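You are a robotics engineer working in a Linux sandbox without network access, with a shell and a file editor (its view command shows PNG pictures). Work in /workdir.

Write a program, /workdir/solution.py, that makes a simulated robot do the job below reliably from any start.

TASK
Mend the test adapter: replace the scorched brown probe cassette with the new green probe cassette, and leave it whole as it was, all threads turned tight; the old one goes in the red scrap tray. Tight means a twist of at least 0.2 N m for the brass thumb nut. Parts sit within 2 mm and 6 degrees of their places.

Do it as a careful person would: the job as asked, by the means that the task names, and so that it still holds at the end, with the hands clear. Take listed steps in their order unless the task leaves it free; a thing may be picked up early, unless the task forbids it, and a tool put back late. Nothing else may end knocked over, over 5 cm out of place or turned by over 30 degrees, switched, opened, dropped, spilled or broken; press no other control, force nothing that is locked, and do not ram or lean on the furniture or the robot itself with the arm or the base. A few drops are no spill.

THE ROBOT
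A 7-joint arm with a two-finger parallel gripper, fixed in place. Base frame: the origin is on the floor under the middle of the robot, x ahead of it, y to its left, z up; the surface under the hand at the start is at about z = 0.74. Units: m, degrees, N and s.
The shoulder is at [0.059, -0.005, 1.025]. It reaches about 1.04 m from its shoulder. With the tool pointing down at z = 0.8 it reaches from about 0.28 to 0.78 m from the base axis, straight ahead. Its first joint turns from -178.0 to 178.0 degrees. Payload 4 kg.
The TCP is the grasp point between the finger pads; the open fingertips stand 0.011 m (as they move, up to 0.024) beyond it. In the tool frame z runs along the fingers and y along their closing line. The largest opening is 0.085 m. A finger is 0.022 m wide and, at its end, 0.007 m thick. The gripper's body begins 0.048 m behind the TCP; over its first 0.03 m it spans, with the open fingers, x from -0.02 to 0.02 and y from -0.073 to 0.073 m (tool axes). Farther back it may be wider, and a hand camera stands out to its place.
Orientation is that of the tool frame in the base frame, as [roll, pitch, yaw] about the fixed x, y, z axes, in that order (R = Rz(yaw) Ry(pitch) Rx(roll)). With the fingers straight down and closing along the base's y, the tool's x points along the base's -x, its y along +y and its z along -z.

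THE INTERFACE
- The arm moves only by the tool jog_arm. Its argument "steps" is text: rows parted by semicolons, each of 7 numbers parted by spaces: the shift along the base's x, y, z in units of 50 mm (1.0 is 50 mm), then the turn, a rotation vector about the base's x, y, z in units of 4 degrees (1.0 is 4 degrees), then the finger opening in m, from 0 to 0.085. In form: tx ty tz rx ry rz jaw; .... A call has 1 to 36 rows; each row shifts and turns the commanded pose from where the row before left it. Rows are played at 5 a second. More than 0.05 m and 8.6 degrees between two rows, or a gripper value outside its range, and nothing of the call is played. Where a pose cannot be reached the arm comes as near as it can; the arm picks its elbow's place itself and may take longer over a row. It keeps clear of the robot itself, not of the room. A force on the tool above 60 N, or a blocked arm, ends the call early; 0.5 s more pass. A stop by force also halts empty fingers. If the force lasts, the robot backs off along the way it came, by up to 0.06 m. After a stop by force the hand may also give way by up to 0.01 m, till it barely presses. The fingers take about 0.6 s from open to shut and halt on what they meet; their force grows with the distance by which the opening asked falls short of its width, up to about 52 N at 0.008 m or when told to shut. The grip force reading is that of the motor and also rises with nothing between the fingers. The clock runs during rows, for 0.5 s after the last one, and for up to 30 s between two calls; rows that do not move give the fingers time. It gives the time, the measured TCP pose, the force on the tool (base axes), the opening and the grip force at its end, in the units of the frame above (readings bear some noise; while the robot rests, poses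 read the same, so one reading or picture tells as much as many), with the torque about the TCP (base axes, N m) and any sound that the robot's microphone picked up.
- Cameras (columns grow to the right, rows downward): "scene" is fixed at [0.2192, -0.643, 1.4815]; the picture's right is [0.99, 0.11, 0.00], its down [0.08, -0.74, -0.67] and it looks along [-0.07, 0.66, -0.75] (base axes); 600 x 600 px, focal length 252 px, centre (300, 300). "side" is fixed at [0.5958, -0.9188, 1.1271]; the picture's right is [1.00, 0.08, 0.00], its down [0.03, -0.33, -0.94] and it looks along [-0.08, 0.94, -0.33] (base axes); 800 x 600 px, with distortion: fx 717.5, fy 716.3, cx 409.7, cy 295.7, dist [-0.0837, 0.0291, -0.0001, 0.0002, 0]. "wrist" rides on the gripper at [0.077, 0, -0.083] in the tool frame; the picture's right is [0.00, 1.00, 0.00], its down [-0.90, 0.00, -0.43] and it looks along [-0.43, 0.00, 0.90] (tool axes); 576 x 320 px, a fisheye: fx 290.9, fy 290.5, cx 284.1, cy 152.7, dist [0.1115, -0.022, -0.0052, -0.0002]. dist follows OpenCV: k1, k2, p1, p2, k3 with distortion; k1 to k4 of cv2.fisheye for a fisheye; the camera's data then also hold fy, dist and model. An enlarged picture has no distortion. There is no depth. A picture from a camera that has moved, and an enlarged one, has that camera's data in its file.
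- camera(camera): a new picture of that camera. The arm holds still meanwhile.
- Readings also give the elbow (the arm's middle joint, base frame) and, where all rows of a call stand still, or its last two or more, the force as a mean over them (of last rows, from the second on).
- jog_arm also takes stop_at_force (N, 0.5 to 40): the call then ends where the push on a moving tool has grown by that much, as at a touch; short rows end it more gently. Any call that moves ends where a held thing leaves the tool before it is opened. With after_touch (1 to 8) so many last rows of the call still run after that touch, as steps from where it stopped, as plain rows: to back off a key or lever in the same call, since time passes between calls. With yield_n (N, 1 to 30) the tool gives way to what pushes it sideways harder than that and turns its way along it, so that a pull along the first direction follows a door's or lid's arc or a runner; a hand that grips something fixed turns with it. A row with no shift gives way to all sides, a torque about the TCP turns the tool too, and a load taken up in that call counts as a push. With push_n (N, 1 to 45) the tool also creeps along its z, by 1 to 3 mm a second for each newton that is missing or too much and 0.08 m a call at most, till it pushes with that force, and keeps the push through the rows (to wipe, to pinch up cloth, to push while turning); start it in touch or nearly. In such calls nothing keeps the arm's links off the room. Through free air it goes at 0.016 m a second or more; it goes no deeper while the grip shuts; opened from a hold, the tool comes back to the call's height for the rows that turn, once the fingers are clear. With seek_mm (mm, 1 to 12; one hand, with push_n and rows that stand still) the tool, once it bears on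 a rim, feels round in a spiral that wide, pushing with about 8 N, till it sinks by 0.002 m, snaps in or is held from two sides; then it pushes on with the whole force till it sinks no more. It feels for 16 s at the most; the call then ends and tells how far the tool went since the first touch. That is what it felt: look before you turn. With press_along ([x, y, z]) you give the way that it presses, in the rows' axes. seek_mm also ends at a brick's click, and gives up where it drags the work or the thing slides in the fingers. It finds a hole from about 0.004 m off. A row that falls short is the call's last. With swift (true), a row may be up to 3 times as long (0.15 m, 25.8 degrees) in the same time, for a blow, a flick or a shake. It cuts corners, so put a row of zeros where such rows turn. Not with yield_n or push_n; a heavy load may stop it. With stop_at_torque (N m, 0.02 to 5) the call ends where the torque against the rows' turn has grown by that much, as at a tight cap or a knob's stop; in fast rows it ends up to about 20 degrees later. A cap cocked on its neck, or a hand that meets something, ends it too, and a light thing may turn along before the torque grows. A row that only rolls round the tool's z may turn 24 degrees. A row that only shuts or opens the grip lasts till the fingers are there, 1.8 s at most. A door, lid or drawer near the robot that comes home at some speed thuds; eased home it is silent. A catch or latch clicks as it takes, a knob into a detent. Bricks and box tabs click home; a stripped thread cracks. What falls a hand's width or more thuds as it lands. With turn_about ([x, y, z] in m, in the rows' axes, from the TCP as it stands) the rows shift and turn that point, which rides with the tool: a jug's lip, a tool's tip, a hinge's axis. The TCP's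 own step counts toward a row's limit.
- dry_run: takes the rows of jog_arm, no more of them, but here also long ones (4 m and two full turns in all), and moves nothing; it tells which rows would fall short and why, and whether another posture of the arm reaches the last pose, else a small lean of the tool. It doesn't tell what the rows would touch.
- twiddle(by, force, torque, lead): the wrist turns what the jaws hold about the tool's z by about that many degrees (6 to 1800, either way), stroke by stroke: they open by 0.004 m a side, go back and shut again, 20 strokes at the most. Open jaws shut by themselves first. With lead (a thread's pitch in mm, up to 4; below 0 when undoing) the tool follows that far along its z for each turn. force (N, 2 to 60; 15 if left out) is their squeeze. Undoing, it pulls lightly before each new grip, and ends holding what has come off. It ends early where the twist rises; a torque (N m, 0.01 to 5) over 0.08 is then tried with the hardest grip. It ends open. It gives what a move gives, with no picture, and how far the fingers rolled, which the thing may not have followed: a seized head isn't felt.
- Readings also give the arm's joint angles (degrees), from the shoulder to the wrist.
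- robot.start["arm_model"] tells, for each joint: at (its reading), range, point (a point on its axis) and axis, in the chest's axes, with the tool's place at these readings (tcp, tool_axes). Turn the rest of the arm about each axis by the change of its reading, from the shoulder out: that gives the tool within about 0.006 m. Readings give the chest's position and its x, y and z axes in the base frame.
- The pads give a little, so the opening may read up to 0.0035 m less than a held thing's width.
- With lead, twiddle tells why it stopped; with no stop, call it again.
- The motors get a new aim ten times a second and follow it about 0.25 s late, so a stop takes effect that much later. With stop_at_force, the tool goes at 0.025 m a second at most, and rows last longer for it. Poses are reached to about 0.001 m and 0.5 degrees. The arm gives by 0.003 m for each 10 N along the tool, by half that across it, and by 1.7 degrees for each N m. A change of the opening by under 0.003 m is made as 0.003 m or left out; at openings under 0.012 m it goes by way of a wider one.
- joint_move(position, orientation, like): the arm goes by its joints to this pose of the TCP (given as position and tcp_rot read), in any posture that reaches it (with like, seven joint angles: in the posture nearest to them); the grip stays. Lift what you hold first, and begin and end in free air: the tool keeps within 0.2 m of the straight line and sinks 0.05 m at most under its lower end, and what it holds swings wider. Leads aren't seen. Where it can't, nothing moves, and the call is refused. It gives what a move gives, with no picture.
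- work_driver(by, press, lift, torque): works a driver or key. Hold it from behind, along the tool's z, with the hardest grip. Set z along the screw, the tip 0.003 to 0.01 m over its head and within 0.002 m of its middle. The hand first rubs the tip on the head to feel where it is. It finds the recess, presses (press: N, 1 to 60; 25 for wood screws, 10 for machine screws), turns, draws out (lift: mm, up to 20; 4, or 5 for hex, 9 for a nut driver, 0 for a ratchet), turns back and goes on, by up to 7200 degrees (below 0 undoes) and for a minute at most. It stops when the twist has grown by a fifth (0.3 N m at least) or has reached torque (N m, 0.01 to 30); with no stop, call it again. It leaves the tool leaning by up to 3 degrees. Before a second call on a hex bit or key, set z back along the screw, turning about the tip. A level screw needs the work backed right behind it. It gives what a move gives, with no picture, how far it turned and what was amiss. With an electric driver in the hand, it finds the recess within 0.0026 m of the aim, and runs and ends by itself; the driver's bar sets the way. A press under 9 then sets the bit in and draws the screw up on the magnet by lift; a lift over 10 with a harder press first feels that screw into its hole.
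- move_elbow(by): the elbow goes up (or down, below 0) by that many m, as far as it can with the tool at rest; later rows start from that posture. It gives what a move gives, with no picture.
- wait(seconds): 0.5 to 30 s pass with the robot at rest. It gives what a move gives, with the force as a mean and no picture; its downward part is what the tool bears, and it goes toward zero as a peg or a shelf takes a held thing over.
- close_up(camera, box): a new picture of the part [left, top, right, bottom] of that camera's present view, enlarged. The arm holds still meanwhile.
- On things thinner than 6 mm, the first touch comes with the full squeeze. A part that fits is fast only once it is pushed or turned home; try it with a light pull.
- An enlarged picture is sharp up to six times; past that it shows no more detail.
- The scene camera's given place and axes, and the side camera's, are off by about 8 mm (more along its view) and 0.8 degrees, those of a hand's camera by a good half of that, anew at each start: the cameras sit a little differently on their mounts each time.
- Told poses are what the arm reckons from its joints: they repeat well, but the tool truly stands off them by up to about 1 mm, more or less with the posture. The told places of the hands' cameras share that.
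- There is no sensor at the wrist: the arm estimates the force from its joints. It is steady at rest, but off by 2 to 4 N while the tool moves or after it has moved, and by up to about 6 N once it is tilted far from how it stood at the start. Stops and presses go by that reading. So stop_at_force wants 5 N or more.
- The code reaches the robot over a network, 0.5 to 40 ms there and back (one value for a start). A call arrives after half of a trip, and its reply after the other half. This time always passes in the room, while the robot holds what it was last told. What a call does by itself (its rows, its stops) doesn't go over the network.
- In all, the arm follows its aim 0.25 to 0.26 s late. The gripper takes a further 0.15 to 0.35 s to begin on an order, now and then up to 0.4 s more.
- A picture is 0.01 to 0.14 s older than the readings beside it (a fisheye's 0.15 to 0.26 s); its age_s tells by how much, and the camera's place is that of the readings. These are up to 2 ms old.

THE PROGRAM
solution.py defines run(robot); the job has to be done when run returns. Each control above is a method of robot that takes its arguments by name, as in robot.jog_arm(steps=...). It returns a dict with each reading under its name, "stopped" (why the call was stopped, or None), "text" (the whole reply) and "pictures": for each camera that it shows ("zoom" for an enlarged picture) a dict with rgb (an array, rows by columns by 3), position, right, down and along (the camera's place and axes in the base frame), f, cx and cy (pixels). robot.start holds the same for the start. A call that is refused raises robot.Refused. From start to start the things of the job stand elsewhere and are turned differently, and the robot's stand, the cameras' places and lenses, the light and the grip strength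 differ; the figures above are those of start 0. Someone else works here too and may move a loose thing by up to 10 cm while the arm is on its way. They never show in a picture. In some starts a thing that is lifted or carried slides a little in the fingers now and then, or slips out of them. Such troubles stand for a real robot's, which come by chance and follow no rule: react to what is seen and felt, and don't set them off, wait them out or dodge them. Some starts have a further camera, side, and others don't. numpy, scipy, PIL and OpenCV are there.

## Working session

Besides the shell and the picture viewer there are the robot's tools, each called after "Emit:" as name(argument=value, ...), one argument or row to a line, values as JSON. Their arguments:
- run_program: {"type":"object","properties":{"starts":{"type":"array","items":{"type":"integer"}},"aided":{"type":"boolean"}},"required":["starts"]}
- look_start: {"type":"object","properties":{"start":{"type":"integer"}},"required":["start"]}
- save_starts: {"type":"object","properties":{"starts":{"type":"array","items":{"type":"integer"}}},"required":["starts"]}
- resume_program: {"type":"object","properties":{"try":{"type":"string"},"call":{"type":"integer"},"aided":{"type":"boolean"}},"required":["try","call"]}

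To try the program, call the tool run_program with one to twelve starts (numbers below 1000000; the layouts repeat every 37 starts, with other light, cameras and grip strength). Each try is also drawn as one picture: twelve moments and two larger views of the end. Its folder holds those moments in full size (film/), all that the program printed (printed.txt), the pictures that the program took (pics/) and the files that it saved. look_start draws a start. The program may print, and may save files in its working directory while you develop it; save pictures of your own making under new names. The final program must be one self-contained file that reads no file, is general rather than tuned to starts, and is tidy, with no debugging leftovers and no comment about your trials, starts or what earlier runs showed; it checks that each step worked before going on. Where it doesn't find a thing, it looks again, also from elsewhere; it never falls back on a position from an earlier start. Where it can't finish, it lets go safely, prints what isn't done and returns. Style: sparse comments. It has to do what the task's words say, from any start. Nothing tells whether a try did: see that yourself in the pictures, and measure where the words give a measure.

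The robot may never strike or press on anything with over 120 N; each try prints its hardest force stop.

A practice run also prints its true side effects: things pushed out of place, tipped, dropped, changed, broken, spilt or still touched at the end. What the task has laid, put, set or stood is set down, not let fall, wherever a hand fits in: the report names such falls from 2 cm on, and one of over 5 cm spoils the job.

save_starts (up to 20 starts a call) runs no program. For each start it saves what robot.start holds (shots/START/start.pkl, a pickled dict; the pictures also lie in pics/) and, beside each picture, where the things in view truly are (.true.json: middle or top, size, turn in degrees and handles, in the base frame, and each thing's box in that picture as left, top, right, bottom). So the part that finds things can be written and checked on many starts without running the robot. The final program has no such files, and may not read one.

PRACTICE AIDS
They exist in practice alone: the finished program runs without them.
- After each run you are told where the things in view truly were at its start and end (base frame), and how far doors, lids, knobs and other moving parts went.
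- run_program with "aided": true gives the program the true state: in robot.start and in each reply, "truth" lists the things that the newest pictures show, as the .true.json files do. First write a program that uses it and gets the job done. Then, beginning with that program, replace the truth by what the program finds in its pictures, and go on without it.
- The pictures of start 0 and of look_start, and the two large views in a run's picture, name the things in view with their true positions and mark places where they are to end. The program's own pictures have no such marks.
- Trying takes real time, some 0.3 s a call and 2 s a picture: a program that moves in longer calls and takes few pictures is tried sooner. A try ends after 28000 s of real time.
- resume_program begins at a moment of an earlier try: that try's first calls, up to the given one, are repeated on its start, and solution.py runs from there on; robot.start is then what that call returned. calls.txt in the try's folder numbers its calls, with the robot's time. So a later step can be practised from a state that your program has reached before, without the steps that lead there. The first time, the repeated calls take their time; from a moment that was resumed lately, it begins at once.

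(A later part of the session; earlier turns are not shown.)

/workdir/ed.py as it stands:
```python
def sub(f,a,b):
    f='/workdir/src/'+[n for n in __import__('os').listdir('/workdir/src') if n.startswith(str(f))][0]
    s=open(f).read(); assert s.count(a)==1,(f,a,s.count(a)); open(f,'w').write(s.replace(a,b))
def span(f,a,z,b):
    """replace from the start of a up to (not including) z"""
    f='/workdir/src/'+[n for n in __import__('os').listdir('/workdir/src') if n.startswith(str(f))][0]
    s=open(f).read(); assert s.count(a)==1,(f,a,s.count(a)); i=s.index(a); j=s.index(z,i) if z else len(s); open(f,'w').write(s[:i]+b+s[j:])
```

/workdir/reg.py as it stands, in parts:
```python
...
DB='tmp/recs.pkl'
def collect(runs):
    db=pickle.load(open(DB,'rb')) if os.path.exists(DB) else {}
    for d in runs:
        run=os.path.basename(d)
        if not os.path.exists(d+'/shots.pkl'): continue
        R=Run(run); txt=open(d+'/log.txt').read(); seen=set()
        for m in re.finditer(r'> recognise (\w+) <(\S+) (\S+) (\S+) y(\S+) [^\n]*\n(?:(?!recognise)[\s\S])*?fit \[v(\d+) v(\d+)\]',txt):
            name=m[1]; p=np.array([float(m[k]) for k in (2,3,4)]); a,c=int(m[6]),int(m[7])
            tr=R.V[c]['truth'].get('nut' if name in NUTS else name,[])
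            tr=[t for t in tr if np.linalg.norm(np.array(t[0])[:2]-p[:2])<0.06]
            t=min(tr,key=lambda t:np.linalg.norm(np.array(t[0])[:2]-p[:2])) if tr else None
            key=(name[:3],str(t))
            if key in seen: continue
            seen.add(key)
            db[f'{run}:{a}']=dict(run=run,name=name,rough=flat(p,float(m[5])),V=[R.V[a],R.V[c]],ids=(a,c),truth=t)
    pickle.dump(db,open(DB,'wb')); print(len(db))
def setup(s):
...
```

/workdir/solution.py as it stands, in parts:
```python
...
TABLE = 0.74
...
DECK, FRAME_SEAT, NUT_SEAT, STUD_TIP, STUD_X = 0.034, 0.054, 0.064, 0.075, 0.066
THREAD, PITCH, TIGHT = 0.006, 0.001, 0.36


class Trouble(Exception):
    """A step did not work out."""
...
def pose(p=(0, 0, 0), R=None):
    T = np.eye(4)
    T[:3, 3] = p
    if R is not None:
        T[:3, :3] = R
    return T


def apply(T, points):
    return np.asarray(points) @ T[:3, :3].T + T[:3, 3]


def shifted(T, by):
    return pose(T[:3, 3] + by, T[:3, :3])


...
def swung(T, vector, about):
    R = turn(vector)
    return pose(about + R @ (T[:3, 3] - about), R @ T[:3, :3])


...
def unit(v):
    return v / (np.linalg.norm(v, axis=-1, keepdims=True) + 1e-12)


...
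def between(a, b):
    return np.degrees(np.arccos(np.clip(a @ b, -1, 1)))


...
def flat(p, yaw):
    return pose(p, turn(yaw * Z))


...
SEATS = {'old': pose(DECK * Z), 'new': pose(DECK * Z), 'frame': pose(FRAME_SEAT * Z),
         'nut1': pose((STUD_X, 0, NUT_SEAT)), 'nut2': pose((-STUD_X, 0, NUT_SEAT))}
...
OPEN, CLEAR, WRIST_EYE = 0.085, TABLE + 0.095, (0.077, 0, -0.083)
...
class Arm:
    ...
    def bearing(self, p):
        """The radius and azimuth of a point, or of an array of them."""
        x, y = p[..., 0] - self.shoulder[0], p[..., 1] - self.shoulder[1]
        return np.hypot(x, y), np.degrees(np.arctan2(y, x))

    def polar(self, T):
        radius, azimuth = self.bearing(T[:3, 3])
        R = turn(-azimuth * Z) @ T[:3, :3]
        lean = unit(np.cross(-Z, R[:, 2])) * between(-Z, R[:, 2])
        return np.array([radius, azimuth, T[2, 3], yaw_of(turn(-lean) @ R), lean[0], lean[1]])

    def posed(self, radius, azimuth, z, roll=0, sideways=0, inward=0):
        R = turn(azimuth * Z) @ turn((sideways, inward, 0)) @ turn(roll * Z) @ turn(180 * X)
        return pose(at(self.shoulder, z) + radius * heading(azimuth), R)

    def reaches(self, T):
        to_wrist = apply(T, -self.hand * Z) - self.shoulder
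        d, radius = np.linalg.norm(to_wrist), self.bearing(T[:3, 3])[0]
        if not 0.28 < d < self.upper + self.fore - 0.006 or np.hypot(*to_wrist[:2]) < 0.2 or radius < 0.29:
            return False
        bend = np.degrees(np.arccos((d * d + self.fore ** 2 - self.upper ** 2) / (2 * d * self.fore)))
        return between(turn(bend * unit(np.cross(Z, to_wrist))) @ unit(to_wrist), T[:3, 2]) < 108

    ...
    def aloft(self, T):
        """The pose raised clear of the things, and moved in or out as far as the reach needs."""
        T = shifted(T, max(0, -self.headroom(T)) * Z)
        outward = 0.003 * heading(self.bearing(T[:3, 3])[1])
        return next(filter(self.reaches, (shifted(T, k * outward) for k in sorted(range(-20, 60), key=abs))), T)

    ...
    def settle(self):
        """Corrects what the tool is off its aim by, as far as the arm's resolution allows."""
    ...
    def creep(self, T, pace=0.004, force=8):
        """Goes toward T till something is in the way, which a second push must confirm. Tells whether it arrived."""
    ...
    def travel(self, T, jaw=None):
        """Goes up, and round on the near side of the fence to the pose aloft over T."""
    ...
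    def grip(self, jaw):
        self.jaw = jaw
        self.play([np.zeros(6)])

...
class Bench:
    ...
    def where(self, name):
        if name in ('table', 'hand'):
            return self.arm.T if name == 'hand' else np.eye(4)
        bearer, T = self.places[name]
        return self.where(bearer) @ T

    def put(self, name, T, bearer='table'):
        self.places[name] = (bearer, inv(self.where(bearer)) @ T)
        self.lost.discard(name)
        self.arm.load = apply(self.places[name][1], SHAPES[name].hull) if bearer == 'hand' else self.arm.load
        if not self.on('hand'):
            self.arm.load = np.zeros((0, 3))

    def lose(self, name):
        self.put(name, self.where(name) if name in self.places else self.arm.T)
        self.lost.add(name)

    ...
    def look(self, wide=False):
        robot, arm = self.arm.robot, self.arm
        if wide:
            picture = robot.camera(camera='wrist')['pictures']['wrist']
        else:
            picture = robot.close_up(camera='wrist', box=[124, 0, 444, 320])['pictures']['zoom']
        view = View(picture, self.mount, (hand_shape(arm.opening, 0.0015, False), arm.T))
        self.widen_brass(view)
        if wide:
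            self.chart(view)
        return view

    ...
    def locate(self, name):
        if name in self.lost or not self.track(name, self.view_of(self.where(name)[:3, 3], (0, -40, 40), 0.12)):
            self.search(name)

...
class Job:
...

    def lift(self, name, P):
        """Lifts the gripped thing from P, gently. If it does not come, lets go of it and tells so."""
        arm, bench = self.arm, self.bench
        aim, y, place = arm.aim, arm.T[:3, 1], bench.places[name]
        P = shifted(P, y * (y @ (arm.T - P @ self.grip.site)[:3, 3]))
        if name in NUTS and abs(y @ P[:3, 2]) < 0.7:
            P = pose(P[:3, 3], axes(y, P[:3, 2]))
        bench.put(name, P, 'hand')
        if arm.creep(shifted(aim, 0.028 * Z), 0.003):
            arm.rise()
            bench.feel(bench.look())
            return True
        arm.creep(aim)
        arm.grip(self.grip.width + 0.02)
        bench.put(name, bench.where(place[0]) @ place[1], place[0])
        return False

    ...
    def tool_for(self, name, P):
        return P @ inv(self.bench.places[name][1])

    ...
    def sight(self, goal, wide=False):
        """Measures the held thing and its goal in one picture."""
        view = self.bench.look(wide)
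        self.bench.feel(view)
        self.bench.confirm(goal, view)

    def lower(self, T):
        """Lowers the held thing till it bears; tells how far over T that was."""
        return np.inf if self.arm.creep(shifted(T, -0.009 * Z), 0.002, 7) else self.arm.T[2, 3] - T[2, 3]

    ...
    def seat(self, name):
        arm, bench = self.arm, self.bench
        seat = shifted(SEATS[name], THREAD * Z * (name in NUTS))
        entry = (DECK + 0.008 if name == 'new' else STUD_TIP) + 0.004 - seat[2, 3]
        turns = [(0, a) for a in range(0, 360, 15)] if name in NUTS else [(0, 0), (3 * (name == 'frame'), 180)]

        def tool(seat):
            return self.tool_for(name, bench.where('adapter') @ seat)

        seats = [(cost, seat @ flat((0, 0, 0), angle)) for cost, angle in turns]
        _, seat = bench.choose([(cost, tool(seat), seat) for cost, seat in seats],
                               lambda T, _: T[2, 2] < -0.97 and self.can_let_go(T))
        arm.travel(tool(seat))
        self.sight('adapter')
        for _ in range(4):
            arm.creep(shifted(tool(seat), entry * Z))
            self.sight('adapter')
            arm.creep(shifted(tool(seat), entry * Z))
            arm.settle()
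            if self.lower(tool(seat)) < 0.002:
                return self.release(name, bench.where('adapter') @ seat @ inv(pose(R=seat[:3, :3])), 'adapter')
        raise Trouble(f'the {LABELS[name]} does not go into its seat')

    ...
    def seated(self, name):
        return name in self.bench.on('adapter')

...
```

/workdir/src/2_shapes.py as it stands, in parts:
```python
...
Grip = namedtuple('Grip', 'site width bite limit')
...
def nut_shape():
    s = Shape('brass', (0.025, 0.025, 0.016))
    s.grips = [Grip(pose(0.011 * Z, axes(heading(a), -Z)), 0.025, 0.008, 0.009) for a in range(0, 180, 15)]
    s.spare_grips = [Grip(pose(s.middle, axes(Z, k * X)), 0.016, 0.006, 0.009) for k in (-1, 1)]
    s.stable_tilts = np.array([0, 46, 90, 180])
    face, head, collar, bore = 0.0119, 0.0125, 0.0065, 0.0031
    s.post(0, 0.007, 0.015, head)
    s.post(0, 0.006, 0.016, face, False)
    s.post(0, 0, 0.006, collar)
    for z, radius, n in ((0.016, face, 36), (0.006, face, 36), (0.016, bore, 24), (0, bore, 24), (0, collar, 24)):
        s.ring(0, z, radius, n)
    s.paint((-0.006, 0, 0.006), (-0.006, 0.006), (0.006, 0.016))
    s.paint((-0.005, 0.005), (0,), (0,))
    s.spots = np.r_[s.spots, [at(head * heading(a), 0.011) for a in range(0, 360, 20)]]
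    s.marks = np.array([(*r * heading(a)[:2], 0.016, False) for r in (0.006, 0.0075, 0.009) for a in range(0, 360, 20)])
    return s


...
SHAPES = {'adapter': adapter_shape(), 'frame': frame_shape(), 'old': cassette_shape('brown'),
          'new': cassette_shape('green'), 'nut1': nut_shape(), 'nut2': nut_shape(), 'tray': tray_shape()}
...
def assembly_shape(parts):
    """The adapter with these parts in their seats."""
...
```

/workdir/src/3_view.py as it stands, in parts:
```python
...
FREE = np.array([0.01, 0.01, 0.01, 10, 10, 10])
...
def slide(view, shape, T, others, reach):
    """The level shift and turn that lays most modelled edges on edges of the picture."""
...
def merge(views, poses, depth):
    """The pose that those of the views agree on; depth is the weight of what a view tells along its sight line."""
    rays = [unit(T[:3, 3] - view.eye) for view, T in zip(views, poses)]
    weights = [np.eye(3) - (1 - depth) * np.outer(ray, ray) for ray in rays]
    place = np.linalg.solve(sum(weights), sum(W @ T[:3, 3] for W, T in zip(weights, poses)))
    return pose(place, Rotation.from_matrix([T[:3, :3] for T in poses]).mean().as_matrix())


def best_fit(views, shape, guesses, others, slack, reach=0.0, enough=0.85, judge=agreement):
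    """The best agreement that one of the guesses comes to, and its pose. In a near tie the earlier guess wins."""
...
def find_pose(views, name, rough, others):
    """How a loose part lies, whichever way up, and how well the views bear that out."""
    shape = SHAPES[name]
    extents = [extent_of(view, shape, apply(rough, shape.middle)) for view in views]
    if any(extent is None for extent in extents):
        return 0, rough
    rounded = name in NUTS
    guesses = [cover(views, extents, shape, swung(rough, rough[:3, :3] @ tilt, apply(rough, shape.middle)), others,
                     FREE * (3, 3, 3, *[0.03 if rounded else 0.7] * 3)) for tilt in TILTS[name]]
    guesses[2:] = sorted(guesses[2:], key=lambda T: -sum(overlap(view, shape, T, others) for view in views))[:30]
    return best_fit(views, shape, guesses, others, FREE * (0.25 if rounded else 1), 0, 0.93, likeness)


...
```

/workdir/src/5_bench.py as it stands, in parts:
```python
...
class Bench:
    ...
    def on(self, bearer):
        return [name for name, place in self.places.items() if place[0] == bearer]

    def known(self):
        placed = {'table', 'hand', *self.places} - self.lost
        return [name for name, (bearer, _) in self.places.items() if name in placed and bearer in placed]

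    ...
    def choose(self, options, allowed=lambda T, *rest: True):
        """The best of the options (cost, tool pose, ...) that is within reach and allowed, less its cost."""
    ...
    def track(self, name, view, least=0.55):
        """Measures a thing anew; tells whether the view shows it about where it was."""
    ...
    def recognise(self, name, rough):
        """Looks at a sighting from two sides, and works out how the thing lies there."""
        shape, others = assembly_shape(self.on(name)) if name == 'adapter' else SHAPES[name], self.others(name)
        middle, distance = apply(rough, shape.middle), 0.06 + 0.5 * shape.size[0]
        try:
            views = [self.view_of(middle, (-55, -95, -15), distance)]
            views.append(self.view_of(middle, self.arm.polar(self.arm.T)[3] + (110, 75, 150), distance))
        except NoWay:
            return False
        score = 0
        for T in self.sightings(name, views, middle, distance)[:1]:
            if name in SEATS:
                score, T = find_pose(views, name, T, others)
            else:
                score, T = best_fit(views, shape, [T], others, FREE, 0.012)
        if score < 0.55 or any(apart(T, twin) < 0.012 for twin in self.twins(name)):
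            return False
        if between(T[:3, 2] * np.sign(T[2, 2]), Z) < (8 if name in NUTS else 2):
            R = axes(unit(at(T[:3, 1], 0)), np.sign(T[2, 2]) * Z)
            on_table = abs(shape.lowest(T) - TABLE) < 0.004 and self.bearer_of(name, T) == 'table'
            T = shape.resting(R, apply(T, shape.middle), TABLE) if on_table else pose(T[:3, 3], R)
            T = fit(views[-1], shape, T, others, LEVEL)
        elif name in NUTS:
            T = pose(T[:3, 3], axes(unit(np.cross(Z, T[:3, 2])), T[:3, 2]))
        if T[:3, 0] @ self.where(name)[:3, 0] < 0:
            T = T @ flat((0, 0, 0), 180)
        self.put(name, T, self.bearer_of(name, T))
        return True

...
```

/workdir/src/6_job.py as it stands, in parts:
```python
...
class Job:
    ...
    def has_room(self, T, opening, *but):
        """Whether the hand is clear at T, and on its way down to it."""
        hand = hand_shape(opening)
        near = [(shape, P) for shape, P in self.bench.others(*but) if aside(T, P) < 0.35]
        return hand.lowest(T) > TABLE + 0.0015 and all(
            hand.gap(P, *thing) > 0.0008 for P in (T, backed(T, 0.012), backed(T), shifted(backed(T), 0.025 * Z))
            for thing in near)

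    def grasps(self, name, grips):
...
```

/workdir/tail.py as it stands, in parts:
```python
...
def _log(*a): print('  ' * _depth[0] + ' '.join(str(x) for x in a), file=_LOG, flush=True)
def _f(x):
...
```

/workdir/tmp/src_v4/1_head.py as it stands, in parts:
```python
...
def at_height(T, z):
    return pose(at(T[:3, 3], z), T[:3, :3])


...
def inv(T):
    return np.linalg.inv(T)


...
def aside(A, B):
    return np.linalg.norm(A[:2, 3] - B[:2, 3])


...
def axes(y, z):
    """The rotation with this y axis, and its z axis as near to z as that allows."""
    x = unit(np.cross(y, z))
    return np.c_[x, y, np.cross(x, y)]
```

```bash
cd /workdir && python3 - <<'E'
from ed import *
sub(6, """        bench.put(name, P, 'hand')
        if arm.creep(shifted(aim, 0.028 * Z), 0.003):
""", """        bench.put(name, P, 'hand')
        if name == 'frame':
            self.unhook(P)
        if arm.creep(shifted(arm.aim, 0.028 * Z), 0.003):
""")
sub(6, """    def lift(self, name, P):
""", """    def unhook(self, P):
        \"\"\"Levels the gripped frame if it hangs askew on a stud, by raising its low end.\"\"\"
        arm, normal = self.arm, P[:3, 2] * np.sign(P[2, 2])
        holes, studs = apply(P, STUDS), apply(self.bench.where('adapter'), STUDS)
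        hooked = np.linalg.norm((holes[:, None] - studs)[..., :2], axis=2).min() < 0.005
        T = swung(arm.aim, unit(np.cross(normal, Z)) * between(normal, Z), holes[holes[:, 2].argmax()])
        if hooked and 2 < between(normal, Z) < 30 and arm.reaches(T):
            arm.creep(T, 0.002)

    def lift(self, name, P):
""")
sub(1, """THREAD, PITCH, TIGHT = 0.006, 0.001, 0.36
""", """STUDS = np.array([STUD_X * X, -STUD_X * X])
THREAD, PITCH, TIGHT = 0.006, 0.001, 0.36
""")
sub(6, """        arm = self.arm
        studs = [arm.bearing(apply(adapter, k * STUD_X * X)) for k in (-1, 1)]
        return all(arm.reaches(arm.posed(radius + 0.012, azimuth, CLEAR + 0.025)) for radius, azimuth in studs)
""", """        arm = self.arm
        studs = map(arm.bearing, apply(adapter, STUDS))
        return all(arm.reaches(arm.posed(radius + 0.012, azimuth, CLEAR + 0.025)) for radius, azimuth in studs)
""")
sub(6, """        for _ in range(4):
            arm.creep(shifted(tool(seat), entry * Z))
            self.sight('adapter')
            arm.creep(shifted(tool(seat), entry * Z))
            arm.settle()
            if self.lower(tool(seat)) < 0.002:
""", """        for offset in (0, 0, 0.001, -0.001):
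            arm.creep(shifted(tool(seat), entry * Z))
            self.sight('adapter')
            T = tool(seat) @ pose(offset * X)
            arm.creep(shifted(T, entry * Z))
            arm.settle()
            if self.lower(T) < 0.002:
""")
E
cat > stress2.py <<'E'


# ======== development: let things fall on purpose, at chosen places ========
_take = Job.take
_rng = [None]
_dropped = Counter()
def _take2(self, name):
    _take(self, name)
    arm, bench = self.arm, self.bench
    if _rng[0] is None: _rng[0] = np.random.default_rng([_SEED, int(abs(arm.T[0, 3]) * 1e4)])
    rng = _rng[0]
    key = (name, self.seated('new'))
    if _dropped[key]: return
    if name == 'frame' and self.seated('new') or name == 'new':
        seat = bench.where('adapter') @ SEATS[name]
        opts = [self.tool_for(name, seat @ flat((*rng.uniform(-0.004, 0.004, 2), 0), a + rng.uniform(-5, 5))) for a in (0, 180)]
        T = min(opts, key=lambda T: abs(arm.polar(T)[3]))
        if not arm.reaches(arm.aloft(T)): return
        arm.travel(T)
        arm.creep(shifted(T, (0.027 if name == 'frame' else 0.035) * Z))
    elif name == 'nut1' and not self.seated('new') or name == 'nut2' and self.seated('new') and rng.random() < 0.4:
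        bench.locate('tray') if False else None
        p = bench.where('tray')[:3, 3] + rng.uniform(-0.03, 0.03, 3)
        r, az = arm.bearing(p)
        for lean in range(0, 40, 5):
            T = arm.posed(r, az, TABLE + 0.12, arm.polar(arm.aim)[3], 0, -lean)
            if arm.reaches(T) and arm.reaches(shifted(T, 0.02 * Z)): break
        else: return
        arm.travel(T)
    else: return
    _dropped[key] += 1
    _log('DROP', name, _f(T))
    arm.grip(OPEN)
    bench.lose(name)
    raise Trouble('let fall on purpose')
Job.take = _take2
TRIES = 12
E
cat src/*.py tail.py stress2.py > solution.py; echo "_SEED = 5" >> solution.py; python3 -m pyflakes solution.py
```

```text
python3.13: No module named pyflakes
```

Emit:
run_program(
  starts=[0,1,3,6,16,21,25,29],
  aided=true,
)

```text
start 0: the program ran to its end; ended at 1541 s after 453 calls; force stops 0; side effects: none; picture: runs/022_start0/film.png
truly, at the start (base frame, m): grey test adapter middle [0.509, -0.082, 0.778], turned -70.0 degrees; green probe cassette middle [0.44, 0.126, 0.755], turned 58.0 degrees; blue clamping frame middle [0.51, -0.082, 0.799], turned -70.0 degrees; brass thumb nut middle [0.487, -0.02, 0.812], turned -70.0 degrees; brass thumb nut middle [0.533, -0.144, 0.812], turned -70.0 degrees; scorched brown probe cassette middle [0.51, -0.082, 0.789], turned -70.0 degrees; red scrap tray top [0.575, -0.34, 0.744], turned -90.0 degrees
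truly, at the end (base frame, m): grey test adapter middle [0.509, -0.082, 0.778], turned -70.0 degrees; green probe cassette middle [0.51, -0.082, 0.789], turned -70.0 degrees; blue clamping frame middle [0.51, -0.082, 0.799], turned -70.0 degrees; brass thumb nut middle [0.487, -0.02, 0.812], turned -180.0 degrees; brass thumb nut middle [0.532, -0.144, 0.812], turned -63.0 degrees; scorched brown probe cassette middle [0.575, -0.34, 0.759], turned -90.0 degrees; red scrap tray top [0.575, -0.34, 0.744], turned -90.0 degrees; leaflet middle [0.838, -0.167, 0.873], turned -71.0 degrees
Trouble: the arm falls short.
Trouble: let fall on purpose.
Trouble: let fall on purpose.
Trouble: stopped in row 8: the held thing left the tool; the commanded pose is now the measured one.
Done.
real 691 s, 86 views

start 1: the program ran to its end; ended at 1581 s after 491 calls; force stops 0; side effects: none; picture: runs/022_start1/film.png
truly, at the start (base frame, m): grey test adapter middle [0.625, -0.017, 0.778], turned -135.0 degrees; green probe cassette middle [0.519, 0.207, 0.755], turned -62.0 degrees; blue clamping frame middle [0.626, -0.017, 0.799], turned -135.0 degrees; brass thumb nut middle [0.673, 0.029, 0.812], turned -135.0 degrees; brass thumb nut middle [0.579, -0.064, 0.812], turned -135.0 degrees; scorched brown probe cassette middle [0.626, -0.017, 0.789], turned -135.0 degrees; red scrap tray top [0.575, -0.29, 0.744], turned -90.0 degrees
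truly, at the end (base frame, m): grey test adapter middle [0.625, -0.017, 0.778], turned -135.0 degrees; green probe cassette middle [0.626, -0.017, 0.789], turned -135.0 degrees; blue clamping frame middle [0.626, -0.017, 0.799], turned -135.0 degrees; brass thumb nut middle [0.673, 0.03, 0.812], turned -116.0 degrees; brass thumb nut middle [0.579, -0.064, 0.812], turned 2.0 degrees; scorched brown probe cassette middle [0.575, -0.291, 0.759], turned -90.0 degrees; red scrap tray top [0.575, -0.29, 0.744], turned -90.0 degrees; red scrap tray middle [0.575, -0.29, 0.755], turned -90.0 degrees
Trouble: let fall on purpose.
Trouble: stopped in row 14: the held thing left the tool; the commanded pose is now the measured one.
Trouble: stopped in row 11: the held thing left the tool; the commanded pose is now the measured one.
Trouble: the brown cassette is not where it should be.
Trouble: stopped in row 5: the held thing left the tool; the commanded pose is now the measured one.
Trouble: let fall on purpose.
Trouble: let fall on purpose.
Done.
real 741 s, 103 views

start 3: the program ran to its end; ended at 1700 s after 544 calls; force stops 0; side effects: none; picture: runs/022_start3/film.png
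truly, at the start (base frame, m): grey test adapter middle [0.611, 0.009, 0.778], turned -135.0 degrees; green probe cassette middle [0.673, 0.264, 0.755], turned -2.0 degrees; blue clamping frame middle [0.612, 0.009, 0.799], turned -135.0 degrees; brass thumb nut middle [0.658, 0.055, 0.812], turned -135.0 degrees; brass thumb nut middle [0.565, -0.038, 0.812], turned -135.0 degrees; scorched brown probe cassette middle [0.612, 0.009, 0.789], turned -135.0 degrees; red scrap tray top [0.575, -0.24, 0.744], turned -90.0 degrees; red scrap tray middle [0.575, -0.24, 0.755], turned -90.0 degrees
truly, at the end (base frame, m): grey test adapter middle [0.611, 0.009, 0.778], turned -135.0 degrees; green probe cassette middle [0.612, 0.009, 0.789], turned -135.0 degrees; blue clamping frame middle [0.612, 0.009, 0.799], turned -135.0 degrees; brass thumb nut middle [0.658, 0.055, 0.812], turned -51.0 degrees; brass thumb nut middle [0.565, -0.038, 0.812], turned 128.0 degrees; scorched brown probe cassette middle [0.576, -0.24, 0.759], turned 89.0 degrees; red scrap tray top [0.576, -0.239, 0.744], turned -90.0 degrees; red scrap tray middle [0.576, -0.239, 0.755], turned -90.0 degrees; leaflet middle [0.873, 0.006, 0.873], turned -84.0 degrees
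Trouble: let fall on purpose.
Trouble: the thumb nut is not between the fingers.
Trouble: let fall on purpose.
Trouble: let fall on purpose.
Trouble: stopped in row 8: the held thing left the tool; the commanded pose is now the measured one.
Trouble: stopped in row 11: the held thing left the tool; the commanded pose is now the measured one.
Trouble: stopped in row 6: the held thing left the tool; the commanded pose is now the measured one.
Done.
real 806 s, 117 views

start 6: the program ran to its end; ended at 605 s after 129 calls; force stops 0; side effects: none; picture: runs/022_start6/film.png
truly, at the start (base frame, m): grey test adapter middle [0.581, 0.261, 0.778], turned -46.0 degrees; green probe cassette middle [0.471, 0.58, 0.755], turned -95.0 degrees; blue clamping frame middle [0.581, 0.261, 0.799], turned -46.0 degrees; brass thumb nut middle [0.535, 0.309, 0.812], turned -46.0 degrees; brass thumb nut middle [0.627, 0.214, 0.812], turned -46.0 degrees; scorched brown probe cassette middle [0.581, 0.261, 0.789], turned -46.0 degrees; red scrap tray top [0.617, 0.497, 0.744], turned -68.0 degrees
truly, at the end (base frame, m): grey test adapter middle [0.581, 0.261, 0.778], turned -46.0 degrees; green probe cassette middle [0.471, 0.58, 0.755], turned -95.0 degrees; blue clamping frame middle [0.581, 0.261, 0.799], turned -46.0 degrees; brass thumb nut middle [0.567, 0.517, 0.752], turned -159.0 degrees; brass thumb nut middle [0.627, 0.214, 0.812], turned -46.0 degrees; scorched brown probe cassette middle [0.581, 0.261, 0.789], turned -46.0 degrees; red scrap tray top [0.616, 0.497, 0.744], turned -68.0 degrees
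Trouble: stopped in row 8: the held thing left the tool; the commanded pose is now the measured one.
Trouble: the thumb nut is not between the fingers.
Trouble: stopped in row 8: the held thing left the tool; the commanded pose is now the measured one.
Trouble: no way to reach it.
Trouble: no way to reach it.
Trouble: no way to reach it.
Trouble: no way to reach it.
Trouble: no way to reach it.
Trouble: no way to reach it.
Trouble: no way to reach it.
Trouble: no way to reach it.
Trouble: no way to reach it.
Not done: take off the first nut; take off the second nut; take off the frame; put the brown cassette in the tray; put the green cassette in place; put on the first nut; tighten the first nut; tighten the second nut; check the work.
real 559 s, 27 views

start 16: the program ran to its end; ended at 615 s after 89 calls; force stops 0; side effects: none; picture: runs/022_start16/film.png
truly, at the start (base frame, m): grey test adapter middle [0.43, 0.444, 0.778], turned -66.0 degrees; green probe cassette middle [0.356, 0.675, 0.755], turned -169.0 degrees; blue clamping frame middle [0.43, 0.444, 0.799], turned -66.0 degrees; brass thumb nut middle [0.404, 0.505, 0.812], turned -66.0 degrees; brass thumb nut middle [0.457, 0.384, 0.812], turned -66.0 degrees; scorched brown probe cassette middle [0.43, 0.444, 0.789], turned -66.0 degrees; red scrap tray top [0.647, 0.308, 0.744], turned -45.0 degrees
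truly, at the end (base frame, m): grey test adapter middle [0.43, 0.444, 0.778], turned -66.0 degrees; green probe cassette middle [0.356, 0.675, 0.755], turned -169.0 degrees; blue clamping frame middle [0.43, 0.444, 0.799], turned -66.0 degrees; brass thumb nut middle [0.662, 0.24, 0.756], turned 81.0 degrees; brass thumb nut middle [0.457, 0.384, 0.812], turned -66.0 degrees; scorched brown probe cassette middle [0.43, 0.444, 0.789], turned -66.0 degrees; red scrap tray top [0.652, 0.303, 0.744], turned -46.0 degrees; red scrap tray middle [0.652, 0.303, 0.755], turned -46.0 degrees
Trouble: let fall on purpose.
Trouble: no way to reach it.
Trouble: no way to reach it.
Trouble: no way to reach it.
Trouble: no way to reach it.
Trouble: no way to reach it.
Trouble: no way to reach it.
Trouble: no way to reach it.
Trouble: no way to reach it.
Trouble: no way to reach it.
Trouble: no way to reach it.
Trouble: no way to reach it.
Not done: take off the first nut; take off the second nut; take off the frame; put the brown cassette in the tray; put the green cassette in place; put on the first nut; tighten the first nut; tighten the second nut; check the work.
real 653 s, 15 views

start 21: the program ran to its end; ended at 1579 s after 483 calls; force stops 0; side effects: none; picture: runs/022_start21/film.png
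truly, at the start (base frame, m): grey test adapter middle [0.381, 0.422, 0.778], turned -5.0 degrees; green probe cassette middle [0.45, 0.653, 0.755], turned 171.0 degrees; blue clamping frame middle [0.381, 0.422, 0.799], turned -5.0 degrees; brass thumb nut middle [0.315, 0.428, 0.812], turned -5.0 degrees; brass thumb nut middle [0.446, 0.417, 0.812], turned -5.0 degrees; scorched brown probe cassette middle [0.381, 0.422, 0.789], turned -5.0 degrees; red scrap tray top [0.612, 0.272, 0.744], turned -45.0 degrees; red scrap tray middle [0.612, 0.272, 0.755], turned -45.0 degrees
truly, at the end (base frame, m): grey test adapter middle [0.381, 0.421, 0.778], turned -5.0 degrees; green probe cassette middle [0.381, 0.422, 0.789], turned -5.0 degrees; blue clamping frame middle [0.381, 0.422, 0.799], turned -5.0 degrees; brass thumb nut middle [0.315, 0.428, 0.812], turned 77.0 degrees; brass thumb nut middle [0.446, 0.416, 0.812], turned -179.0 degrees; scorched brown probe cassette middle [0.612, 0.273, 0.759], turned -45.0 degrees; red scrap tray top [0.612, 0.272, 0.744], turned -45.0 degrees; red scrap tray middle [0.612, 0.272, 0.755], turned -45.0 degrees
Trouble: let fall on purpose.
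Trouble: let fall on purpose.
Trouble: let fall on purpose.
Trouble: the thumb nut is not where it should be.
Trouble: the thumb nut is not where it should be.
Done.
real 727 s, 102 views

start 25: the program ran to its end; ended at 1748 s after 567 calls; force stops 0; side effects: none; picture: runs/022_start25/film.png
truly, at the start (base frame, m): grey test adapter middle [0.406, 0.32, 0.778], turned -83.0 degrees; green probe cassette middle [0.348, 0.664, 0.755], turned 156.0 degrees; blue clamping frame middle [0.406, 0.32, 0.799], turned -83.0 degrees; brass thumb nut middle [0.399, 0.386, 0.812], turned -83.0 degrees; brass thumb nut middle [0.414, 0.255, 0.812], turned -83.0 degrees; scorched brown probe cassette middle [0.406, 0.32, 0.789], turned -83.0 degrees; red scrap tray top [0.647, 0.237, 0.744], turned -45.0 degrees; red scrap tray middle [0.647, 0.237, 0.755], turned -45.0 degrees
truly, at the end (base frame, m): grey test adapter middle [0.406, 0.32, 0.778], turned -84.0 degrees; green probe cassette middle [0.406, 0.32, 0.789], turned 96.0 degrees; blue clamping frame middle [0.407, 0.321, 0.799], turned -84.0 degrees; brass thumb nut middle [0.399, 0.386, 0.812], turned -91.0 degrees; brass thumb nut middle [0.414, 0.255, 0.812], turned 123.0 degrees; scorched brown probe cassette middle [0.648, 0.238, 0.759], turned 135.0 degrees; red scrap tray top [0.647, 0.237, 0.744], turned -45.0 degrees; red scrap tray middle [0.647, 0.237, 0.755], turned -45.0 degrees
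Trouble: let fall on purpose.
Trouble: let fall on purpose.
Trouble: stopped in row 6: the held thing left the tool; the commanded pose is now the measured one.
Trouble: let fall on purpose.
Trouble: the fingers missed the clamping frame.
Trouble: the clamping frame is not to be seen.
Trouble: the clamping frame is not to be seen.
Done.
real 820 s, 128 views

start 29: the program ran to its end; ended at 1651 s after 511 calls; force stops 0; side effects: none; picture: runs/022_start29/film.png
truly, at the start (base frame, m): grey test adapter middle [0.464, 0.434, 0.778], turned -53.0 degrees; green probe cassette middle [0.466, 0.65, 0.755], turned -48.0 degrees; blue clamping frame middle [0.465, 0.435, 0.799], turned -53.0 degrees; brass thumb nut middle [0.425, 0.488, 0.812], turned -53.0 degrees; brass thumb nut middle [0.504, 0.382, 0.812], turned -53.0 degrees; scorched brown probe cassette middle [0.465, 0.435, 0.789], turned -53.0 degrees; red scrap tray top [0.647, 0.308, 0.744], turned -45.0 degrees; red scrap tray middle [0.647, 0.308, 0.755], turned -45.0 degrees
truly, at the end (base frame, m): grey test adapter middle [0.464, 0.434, 0.778], turned -53.0 degrees; green probe cassette middle [0.465, 0.435, 0.789], turned -53.0 degrees; blue clamping frame middle [0.466, 0.434, 0.799], turned -53.0 degrees; brass thumb nut middle [0.425, 0.488, 0.812], turned 169.0 degrees; brass thumb nut middle [0.505, 0.382, 0.812], turned 136.0 degrees; scorched brown probe cassette middle [0.647, 0.308, 0.759], turned 135.0 degrees; red scrap tray top [0.647, 0.308, 0.744], turned -45.0 degrees; red scrap tray middle [0.647, 0.308, 0.755], turned -45.0 degrees
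Trouble: let fall on purpose.
Trouble: let fall on purpose.
Trouble: let fall on purpose.
Trouble: stopped in row 9: the held thing left the tool; the commanded pose is now the measured one.
Trouble: the thumb nut is not where it should be.
Trouble: stopped in row 12: the held thing left the tool; the commanded pose is now the measured one.
Trouble: stopped in row 9: the held thing left the tool; the commanded pose is now the measured one.
Done.
real 777 s, 108 views
```

```bash
cd /workdir && for s in 6 16; do echo == $s; python3 ev.py 022_start$s | cut -c1-200 | head -24; done; echo == 25; python3 ev.py 022_start25 | cut -c1-190 | sed -n 14,50p
```

```text
== 6
41 > take_off nut1
96 OOR ': 'row 8 (row 8: joint 7 at its end (1 is at the shoulder); short by 0.006 m and 0.0 degrees)'}
98 ! take_off Trouble('stopped in row 8: the held thing left the tool; the commande
124 rec nut1 True [v13 v14] brass score 0.88 <0.6159 0.5146 0.7614 y0.0 t-0.5> TRUTH [([0.617, 0.514, 0.752], -46.0, 180), ([0.627, 0.214, 0.812], -46.0, 0)]
125 > take_off nut1
141 ! shut_on Trouble('the thumb nut is not between the fingers')  | [v16] brass score -0.10 <0.5992 0.4922 0.7614 y3.3 t0.0> d [-17.3, -19.6, -0.0]
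168 rec nut1 True [v19 v20] brass score 0.86 <0.6021 0.4662 0.7606 y-0.0 t-0.7> TRUTH [([0.603, 0.465, 0.752], -43.0, 180), ([0.627, 0.214, 0.812], -46.0, 0)]
169 > take_off nut1
192 ! lift Trouble('stopped in row 8: the held thing left the tool; the commanded po
217 rec nut1 True [v25 v26] brass score 0.81 <0.5654 0.5179 0.7617 y-0.1 t-0.6> TRUTH [([0.567, 0.517, 0.752], -159.0, 180), ([0.627, 0.214, 0.812], -46.0, 0)]
218 > take_off nut1
221 ! choose NoWay('no way to reach it')
224 > dislodge nut1
225 ! choose NoWay('no way to reach it')
232 > take_off nut1
235 ! choose NoWay('no way to reach it')
238 > dislodge nut1
239 ! choose NoWay('no way to reach it')
246 > take_off nut1
249 ! choose NoWay('no way to reach it')
252 > dislodge nut1
253 ! choose NoWay('no way to reach it')
260 > take_off nut1
263 ! choose NoWay('no way to reach it')
== 16
46 > take_off nut1
100 DROP nut1 
126 rec nut1 True [v13 v14] brass score 0.78 <0.6702 0.2383 0.7572 y74.1 t88.9> TRUTH [([0.662, 0.24, 0.756], 81.0, 90), ([0.457, 0.384, 0.812], -66.0, 0)]
127 > take_off nut1
130 ! choose NoWay('no way to reach it')
133 > dislodge nut1
134 ! choose NoWay('no way to reach it')
141 > take_off nut1
144 ! choose NoWay('no way to reach it')
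147 > dislodge nut1
148 ! choose NoWay('no way to reach it')
155 > take_off nut1
158 ! choose NoWay('no way to reach it')
161 > dislodge nut1
162 ! choose NoWay('no way to reach it')
169 > take_off nut1
172 ! choose NoWay('no way to reach it')
175 > dislodge nut1
176 ! choose NoWay('no way to reach it')
183 > take_off nut1
186 ! choose NoWay('no way to reach it')
189 > dislodge nut1
190 ! choose NoWay('no way to reach it')
197 > take_off nut1
== 25
375 > release old <0.6467 0.2374 0.7440 y-45.1 t0.0> tray
384 > put_on new
416 DROP new <
444 rec new True [v42 v43] green score 0.96 <0.4052 0.3202 0.7738 y96.4 t0.5> TRUTH [([0.406, 0.32, 0.789], 97.0, 0)]
445 > put_on frame
462 ! lift Trouble('stopped in row 6: the held thing left the tool; the commanded po
488 rec frame True [v48 v49] blue score 0.92 <0.1593 0.5604 0.7399 y79.7 t0.1> TRUTH [([0.16, 0.56, 0.745], -100.0, 0)]
489 > put_on frame
519 DROP frame
549 rec frame True [v55 v56] blue score 0.92 <0.4764 0.3279 0.7602 y96.4 t50.1> TRUTH [([0.481, 0.328, 0.764], -84.0, 50)]
550 > put_on frame
566 ! shut_on Trouble('the fingers missed the clamping frame')
597 rec frame False [v61 v62] blue score 0.43 <0.4950 0.3312 0.7459 y95.4 t15.2> TRUTH [([0.497, 0.332, 0.745], -84.0, 0)]
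615 rec frame False [v66 v67] blue score 0.46 <0.4952 0.3314 0.7467 y95.5 t14.6> TRUTH [([0.497, 0.332, 0.745], -84.0, 0)]
644 rec frame False [v72 v73] blue score 0.41 <0.4947 0.3316 0.7442 y95.3 t16.5> TRUTH [([0.497, 0.332, 0.745], -84.0, 0)]
645 ! search Trouble('the clamping frame is not to be seen')
666 rec frame False [v76 v77] blue score -0.20 <0.4971 0.3305 0.7589 y97.1 t17.5> TRUTH [([0.497, 0.332, 0.745], -84.0, 0)]
683 rec frame False [v81 v82] blue score -0.37 <0.4972 0.3305 0.7551 y97.1 t12.2> TRUTH [([0.497, 0.332, 0.745], -84.0, 0)]
714 rec frame False [v87 v88] blue score 0.27 <0.4965 0.3278 0.7612 y96.5 t19.2> TRUTH [([0.497, 0.332, 0.745], -84.0, 0)]
715 ! search Trouble('the clamping frame is not to be seen')
738 rec frame True [v91 v92] blue score 0.94 <0.4965 0.3319 0.7405 y95.6 t1.8> TRUTH [([0.497, 0.332, 0.745], -84.0, 0)]
739 > put_on frame
742 ! choose NoWay('no way to reach it')
769 ! choose NoWay('no way to reach it')
771 > park frame
799 > release frame <0.2900 0.5700 0.7400 y68.0 t0.0> table
806 > put_on frame
853 > release frame <0.4056 0.3205 0.7940 y96.3 t0.0> adapter
861 > put_on nut1
911 > release nut1 <0.3985 0.3866 0.8100 y96.0 t0.0> adapter
918 > tighten nut1
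977 > put_on nut2
1027 > release nut2 <0.4130 0.2556 0.8100 y96.0 t0.0> adapter
1034 > tighten nut2
1096 > check
```

```bash
cd /workdir && python3 ld.py 022_start25 4 0.5 61 62 76 77 87 88 91 92; sed -n 551,567p runs/022_start25/log.txt | cut -c1-200
```

```text
> put_on frame
  > take frame
    > approach frame
      < choose . . = [<0.4972 0.3229 0.7853 y76.7 t-49.7> 0.064 [<0.0000 0.0000 0.0050 y180.0 t-0.0> 0.054 0.003 0.003]] (0.4s)
      . jog_arm 9 t 867.8 [0.5071, 0.3088, 0.8803] [-132.3, -15.8, 76.8] F [-1.8, 3.2, -2.0] w 0.0644 J3 -22.2 J7 59.5  
      . close_up v57
      fit [v57] blue n 5 score 0.94 <0.4755 0.3280 0.7607 y96.2 t50.0> d [-0.9, 0.2, 0.5] (0.1s)
      . jog_arm 3 t 869.1 [0.5063, 0.3093, 0.8803] [-132.3, -15.8, 76.8] F [-1.6, 3.1, -2.2] w 0.0644 J3 -22.2 J7 59.5  
      . jog_arm 18 8 t 873.2 [0.5143, 0.3131, 0.8014] [-132.3, -15.8, 76.8] F [-0.6, 2.3, -0.8] w 0.0644 J3 -21.3 J7 62.8  
      . jog_arm 8 8 t 875.4 [0.4974, 0.322, 0.786] [-132.3, -15.8, 76.8] F [-0.7, 1.7, -0.7] w 0.0644 J3 -21.5 J7 63.6  
      . jog_arm 3 t 876.5 [0.4966, 0.3236, 0.7857] [-132.3, -15.8, 76.8] F [-1.1, 2.1, -1.4] w 0.0644 J3 -21.5 J7 63.5  
    > shut_on frame
      . close_up v58
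      fit [v58] blue n 5 score 0.99 <0.4756 0.3282 0.7607 y96.2 t50.3> d [0.1, 0.2, 0.1] (0.1s)
      . jog_arm 3 t 878.8 [0.4962, 0.3234, 0.7858] [-132.4, -15.6, 76.8] F [0.0, 2.4, -2.1] w 0.0 J3 -21.5 J7 63.4  
          TRUTH frame [([0.497, 0.332, 0.745], -84.0, 0)]
    ! shut_on Trouble('the fingers missed the clamping frame')
```

View /workdir/tmp/a.png

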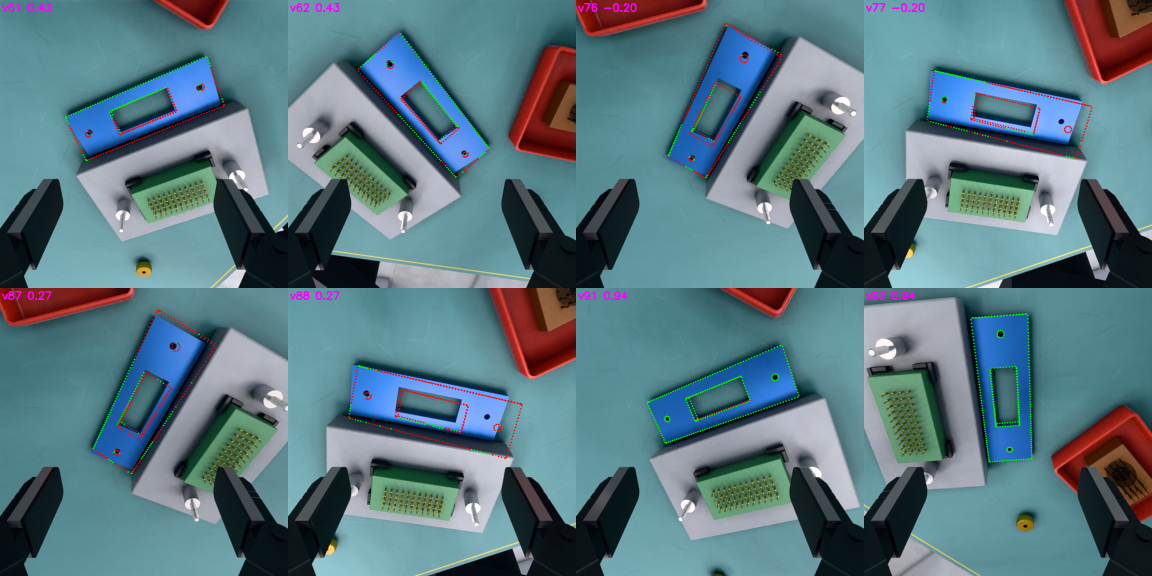

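```bash
cd /workdir && python3 - <<'E'
from ed import *
sub(3, """    return best_fit(views, shape, guesses, others, FREE * (0.25 if rounded else 1), 0, 0.93, likeness)
""", """    lying = merge(views, [slide(view, shape, at_height(rough, TABLE), others, 0.012) for view in views], 0.01)
    return best_fit(views, shape, [*guesses, lying], others, FREE * (0.25 if rounded else 1), 0, 0.93, likeness)
""")
sub(2, """    s.spare_grips = [Grip(pose(s.middle, axes(Z, k * X)), 0.016, 0.006, 0.009) for k in (-1, 1)]
""", """    s.spare_grips = [Grip(pose(s.middle, axes(Z, k * X)), 0.016, 0.006, 0.009) for k in (-1, 1)]
    s.spare_grips += [Grip(grip.site @ pose(x * X), 0.025, 0.003, 0.009) for grip in s.grips for x in (0.006, -0.006)]
""")
E
export OMP_NUM_THREADS=1; sed -i 's/key=(name\[:3\],str(t))/key=(name[:3],str(t),a if os.environ.get("ALL") else 0)/' reg.py; ALL=1 python3 reg.py collect runs/022_start25; python3 reg.py collect runs/021_* runs/022_start{0,1,3,6,16,21,29}; python3 reg.py test '022_start25.*frame' -v | cut -c1-150
cat > t_grasp.py <<'E'
import sys
from reg import *
db=pickle.load(open(DB,'rb'))
for key in sys.argv[1:]:
    s=db[key]; j,b,vs=setup(s); name=s['name']
    ok=b.recognise(name,s['rough']); print(key,ok,b.places[name][0],s['truth'], apply(inv(b.where('tray'))@b.where(name),SHAPES[name].middle))
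    def allowed(T, opening, grip): return j.has_room(T, opening) and j.has_room(T, grip.width, name)
    for g in (SHAPES[name].grips,SHAPES[name].spare_grips):
        t=time.time()
        try: T,o,grip=b.choose(j.grasps(name,g),allowed); print('  ',j.arm.polar(T),o,grip.site[:3,3],grip.width,time.time()-t); break
        except NoWay: print('   none',time.time()-t)
E
python3 t_grasp.py 022_start6:25 022_start16:13 016_start10:13 020_start12:56 020_start36:15
```

```text
214
261
ok  022_25:48 frame 0.92 err [-0.8, 0.6, 0.0] tilt 0/0 z 0.745 table 3.1s
ok  022_25:55 frame 0.92 err [-0.8, 0.3, -0.6] tilt 50/50 z 0.764 table 2.9s
ok  022_25:61 frame 0.81 err [-0.8, 0.2, -0.7] tilt 3/0 z 0.745 table 3.0s
ok  022_25:66 frame 0.83 err [-0.8, 0.5, -0.4] tilt 3/0 z 0.745 table 3.0s
ok  022_25:72 frame 0.78 err [-0.8, 0.5, -1.0] tilt 3/0 z 0.745 table 3.1s
ok  022_25:76 frame 0.86 err [-0.2, 0.2, 0.0] tilt 0/0 z 0.745 table 3.3s
ok  022_25:81 frame 0.87 err [-0.2, 0.4, 0.0] tilt 0/0 z 0.745 table 3.1s
ok  022_25:87 frame 0.85 err [-0.1, 0.2, -0.0] tilt 0/0 z 0.745 table 3.2s
ok  022_25:91 frame 0.94 err [-0.2, 0.1, 0.0] tilt 0/0 z 0.745 table 1.7s
9 of 9
022_start6:25 True tray ([0.567, 0.517, 0.752], -159.0, 180) [0.0374 0.0408 0.0137]
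   none 3.1078202724456787
   none 6.696606397628784
022_start16:13 True tray ([0.662, 0.24, 0.756], 81.0, 90) [-0.0548  0.0423  0.0174]
   none 2.088533878326416
   [  0.6351  23.0528   0.7794 -27.629  -37.6928 -35.2666] 0.047 [0.0058 0.0016 0.011 ] 0.025 1.1326541900634766
016_start10:13 True tray ([0.676, 0.247, 0.756], -12.0, 90) [-0.0635 -0.0217  0.0178]
   none 1.7776329517364502
   [  0.657   23.1368   0.784   50.8749 -26.0512 -17.6607] 0.047 [ 0.0052 -0.003   0.011 ] 0.025 1.8700814247131348
020_start12:56 True tray ([0.823, 0.191, 0.752], 96.0, 180) [-0.0551 -0.0379  0.0131]
   none 1.0484514236450195
   none 2.779508352279663
020_start36:15 True tray ([0.645, 0.335, 0.754], -100.0, 45) [0.0231 0.0395 0.0149]
   none 3.6269772052764893
   none 8.755675315856934
```

```bash
cd /workdir && python3 - <<'E'
from ed import *
sub(5, """        shape, others = assembly_shape(self.on(name)) if name == 'adapter' else SHAPES[name], self.others(name)
""", """        shape = assembly_shape(self.on(name)) if name == 'adapter' else SHAPES[name]
""")
sub(5, """            return False
        score = 0
""", """            return False
        if 'tray' in self.known() and aside(rough, self.where('tray')) < 0.1:
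            any(self.track('tray', view) for view in views)
        score, others = 0, self.others(name)
""")
E
export OMP_NUM_THREADS=1; python3 t_grasp.py 022_start6:25 022_start16:13 016_start10:13 020_start12:56 020_start36:15
```

```text
022_start6:25 True tray ([0.567, 0.517, 0.752], -159.0, 180) [0.0373 0.0399 0.0137]
   none 2.631301164627075
   [  0.7267  45.5767   0.7717 -30.9815  -2.5738  -4.2867] 0.035 [ 0.0058 -0.0016  0.011 ] 0.025 4.475703239440918
022_start16:13 True tray ([0.662, 0.24, 0.756], 81.0, 90) [-0.0519  0.0374  0.0175]
   none 0.9194881916046143
   none 3.4951272010803223
016_start10:13 True tray ([0.676, 0.247, 0.756], -12.0, 90) [-0.0616 -0.0274  0.0177]
   none 0.9652743339538574
   [  0.6595  23.3576   0.7831  47.8288 -33.9445 -10.4985] 0.047 [ 0.0052 -0.003   0.011 ] 0.025 1.111539602279663
020_start12:56 True tray ([0.823, 0.191, 0.752], 96.0, 180) [-0.0586 -0.0388  0.0129]
   none 1.1306042671203613
   none 3.0854945182800293
020_start36:15 True tray ([0.645, 0.335, 0.754], -100.0, 45) [0.0204 0.0314 0.015 ]
   none 1.7423863410949707
   [ 0.6794 28.738   0.7796 38.1417 38.6843  1.7442] 0.035 [-0.0042  0.0042  0.011 ] 0.025 2.122497320175171
```

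```bash
cd /workdir && python3 - <<'E'
from ed import *
sub(2, """    s.spare_grips += [Grip(grip.site @ pose(x * X), 0.025, 0.003, 0.009) for grip in s.grips for x in (0.006, -0.006)]
""", """    s.spare_grips += [grip._replace(site=grip.site @ pose(x * X), bite=0.003)
                      for grip in s.grips + s.spare_grips for x in (0.006, -0.006)]
    s.spare_grips += [Grip(shifted(grip.site, -0.008 * Z), 0.013, 0.001, 0.003) for grip in s.grips]
""")
E
export OMP_NUM_THREADS=1; python3 t_grasp.py 022_start6:25 022_start16:13 016_start10:13 020_start12:56 020_start36:15
```

```text
022_start6:25 True tray ([0.567, 0.517, 0.752], -159.0, 180) [0.0373 0.0399 0.0137]
   none 3.0212011337280273
   [  0.7267  45.5767   0.7717 -30.9815  -2.5738  -4.2867] 0.035 [ 0.0058 -0.0016  0.011 ] 0.025 6.812594652175903
022_start16:13 True tray ([0.662, 0.24, 0.756], 81.0, 90) [-0.0519  0.0374  0.0175]
   none 0.9807531833648682
   none 6.321341514587402
016_start10:13 True tray ([0.676, 0.247, 0.756], -12.0, 90) [-0.0616 -0.0274  0.0177]
   none 1.0509581565856934
   [  0.6595  23.3576   0.7831  47.8288 -33.9445 -10.4985] 0.047 [ 0.0052 -0.003   0.011 ] 0.025 2.343402624130249
020_start12:56 True tray ([0.823, 0.191, 0.752], 96.0, 180) [-0.0586 -0.0388  0.0129]
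   none 1.1950016021728516
   none 4.87110161781311
020_start36:15 True tray ([0.645, 0.335, 0.754], -100.0, 45) [0.0204 0.0314 0.015 ]
   none 2.2587313652038574
   [ 0.6794 28.738   0.7796 38.1417 38.6843  1.7442] 0.035 [-0.0042  0.0042  0.011 ] 0.025 3.768991708755493
```

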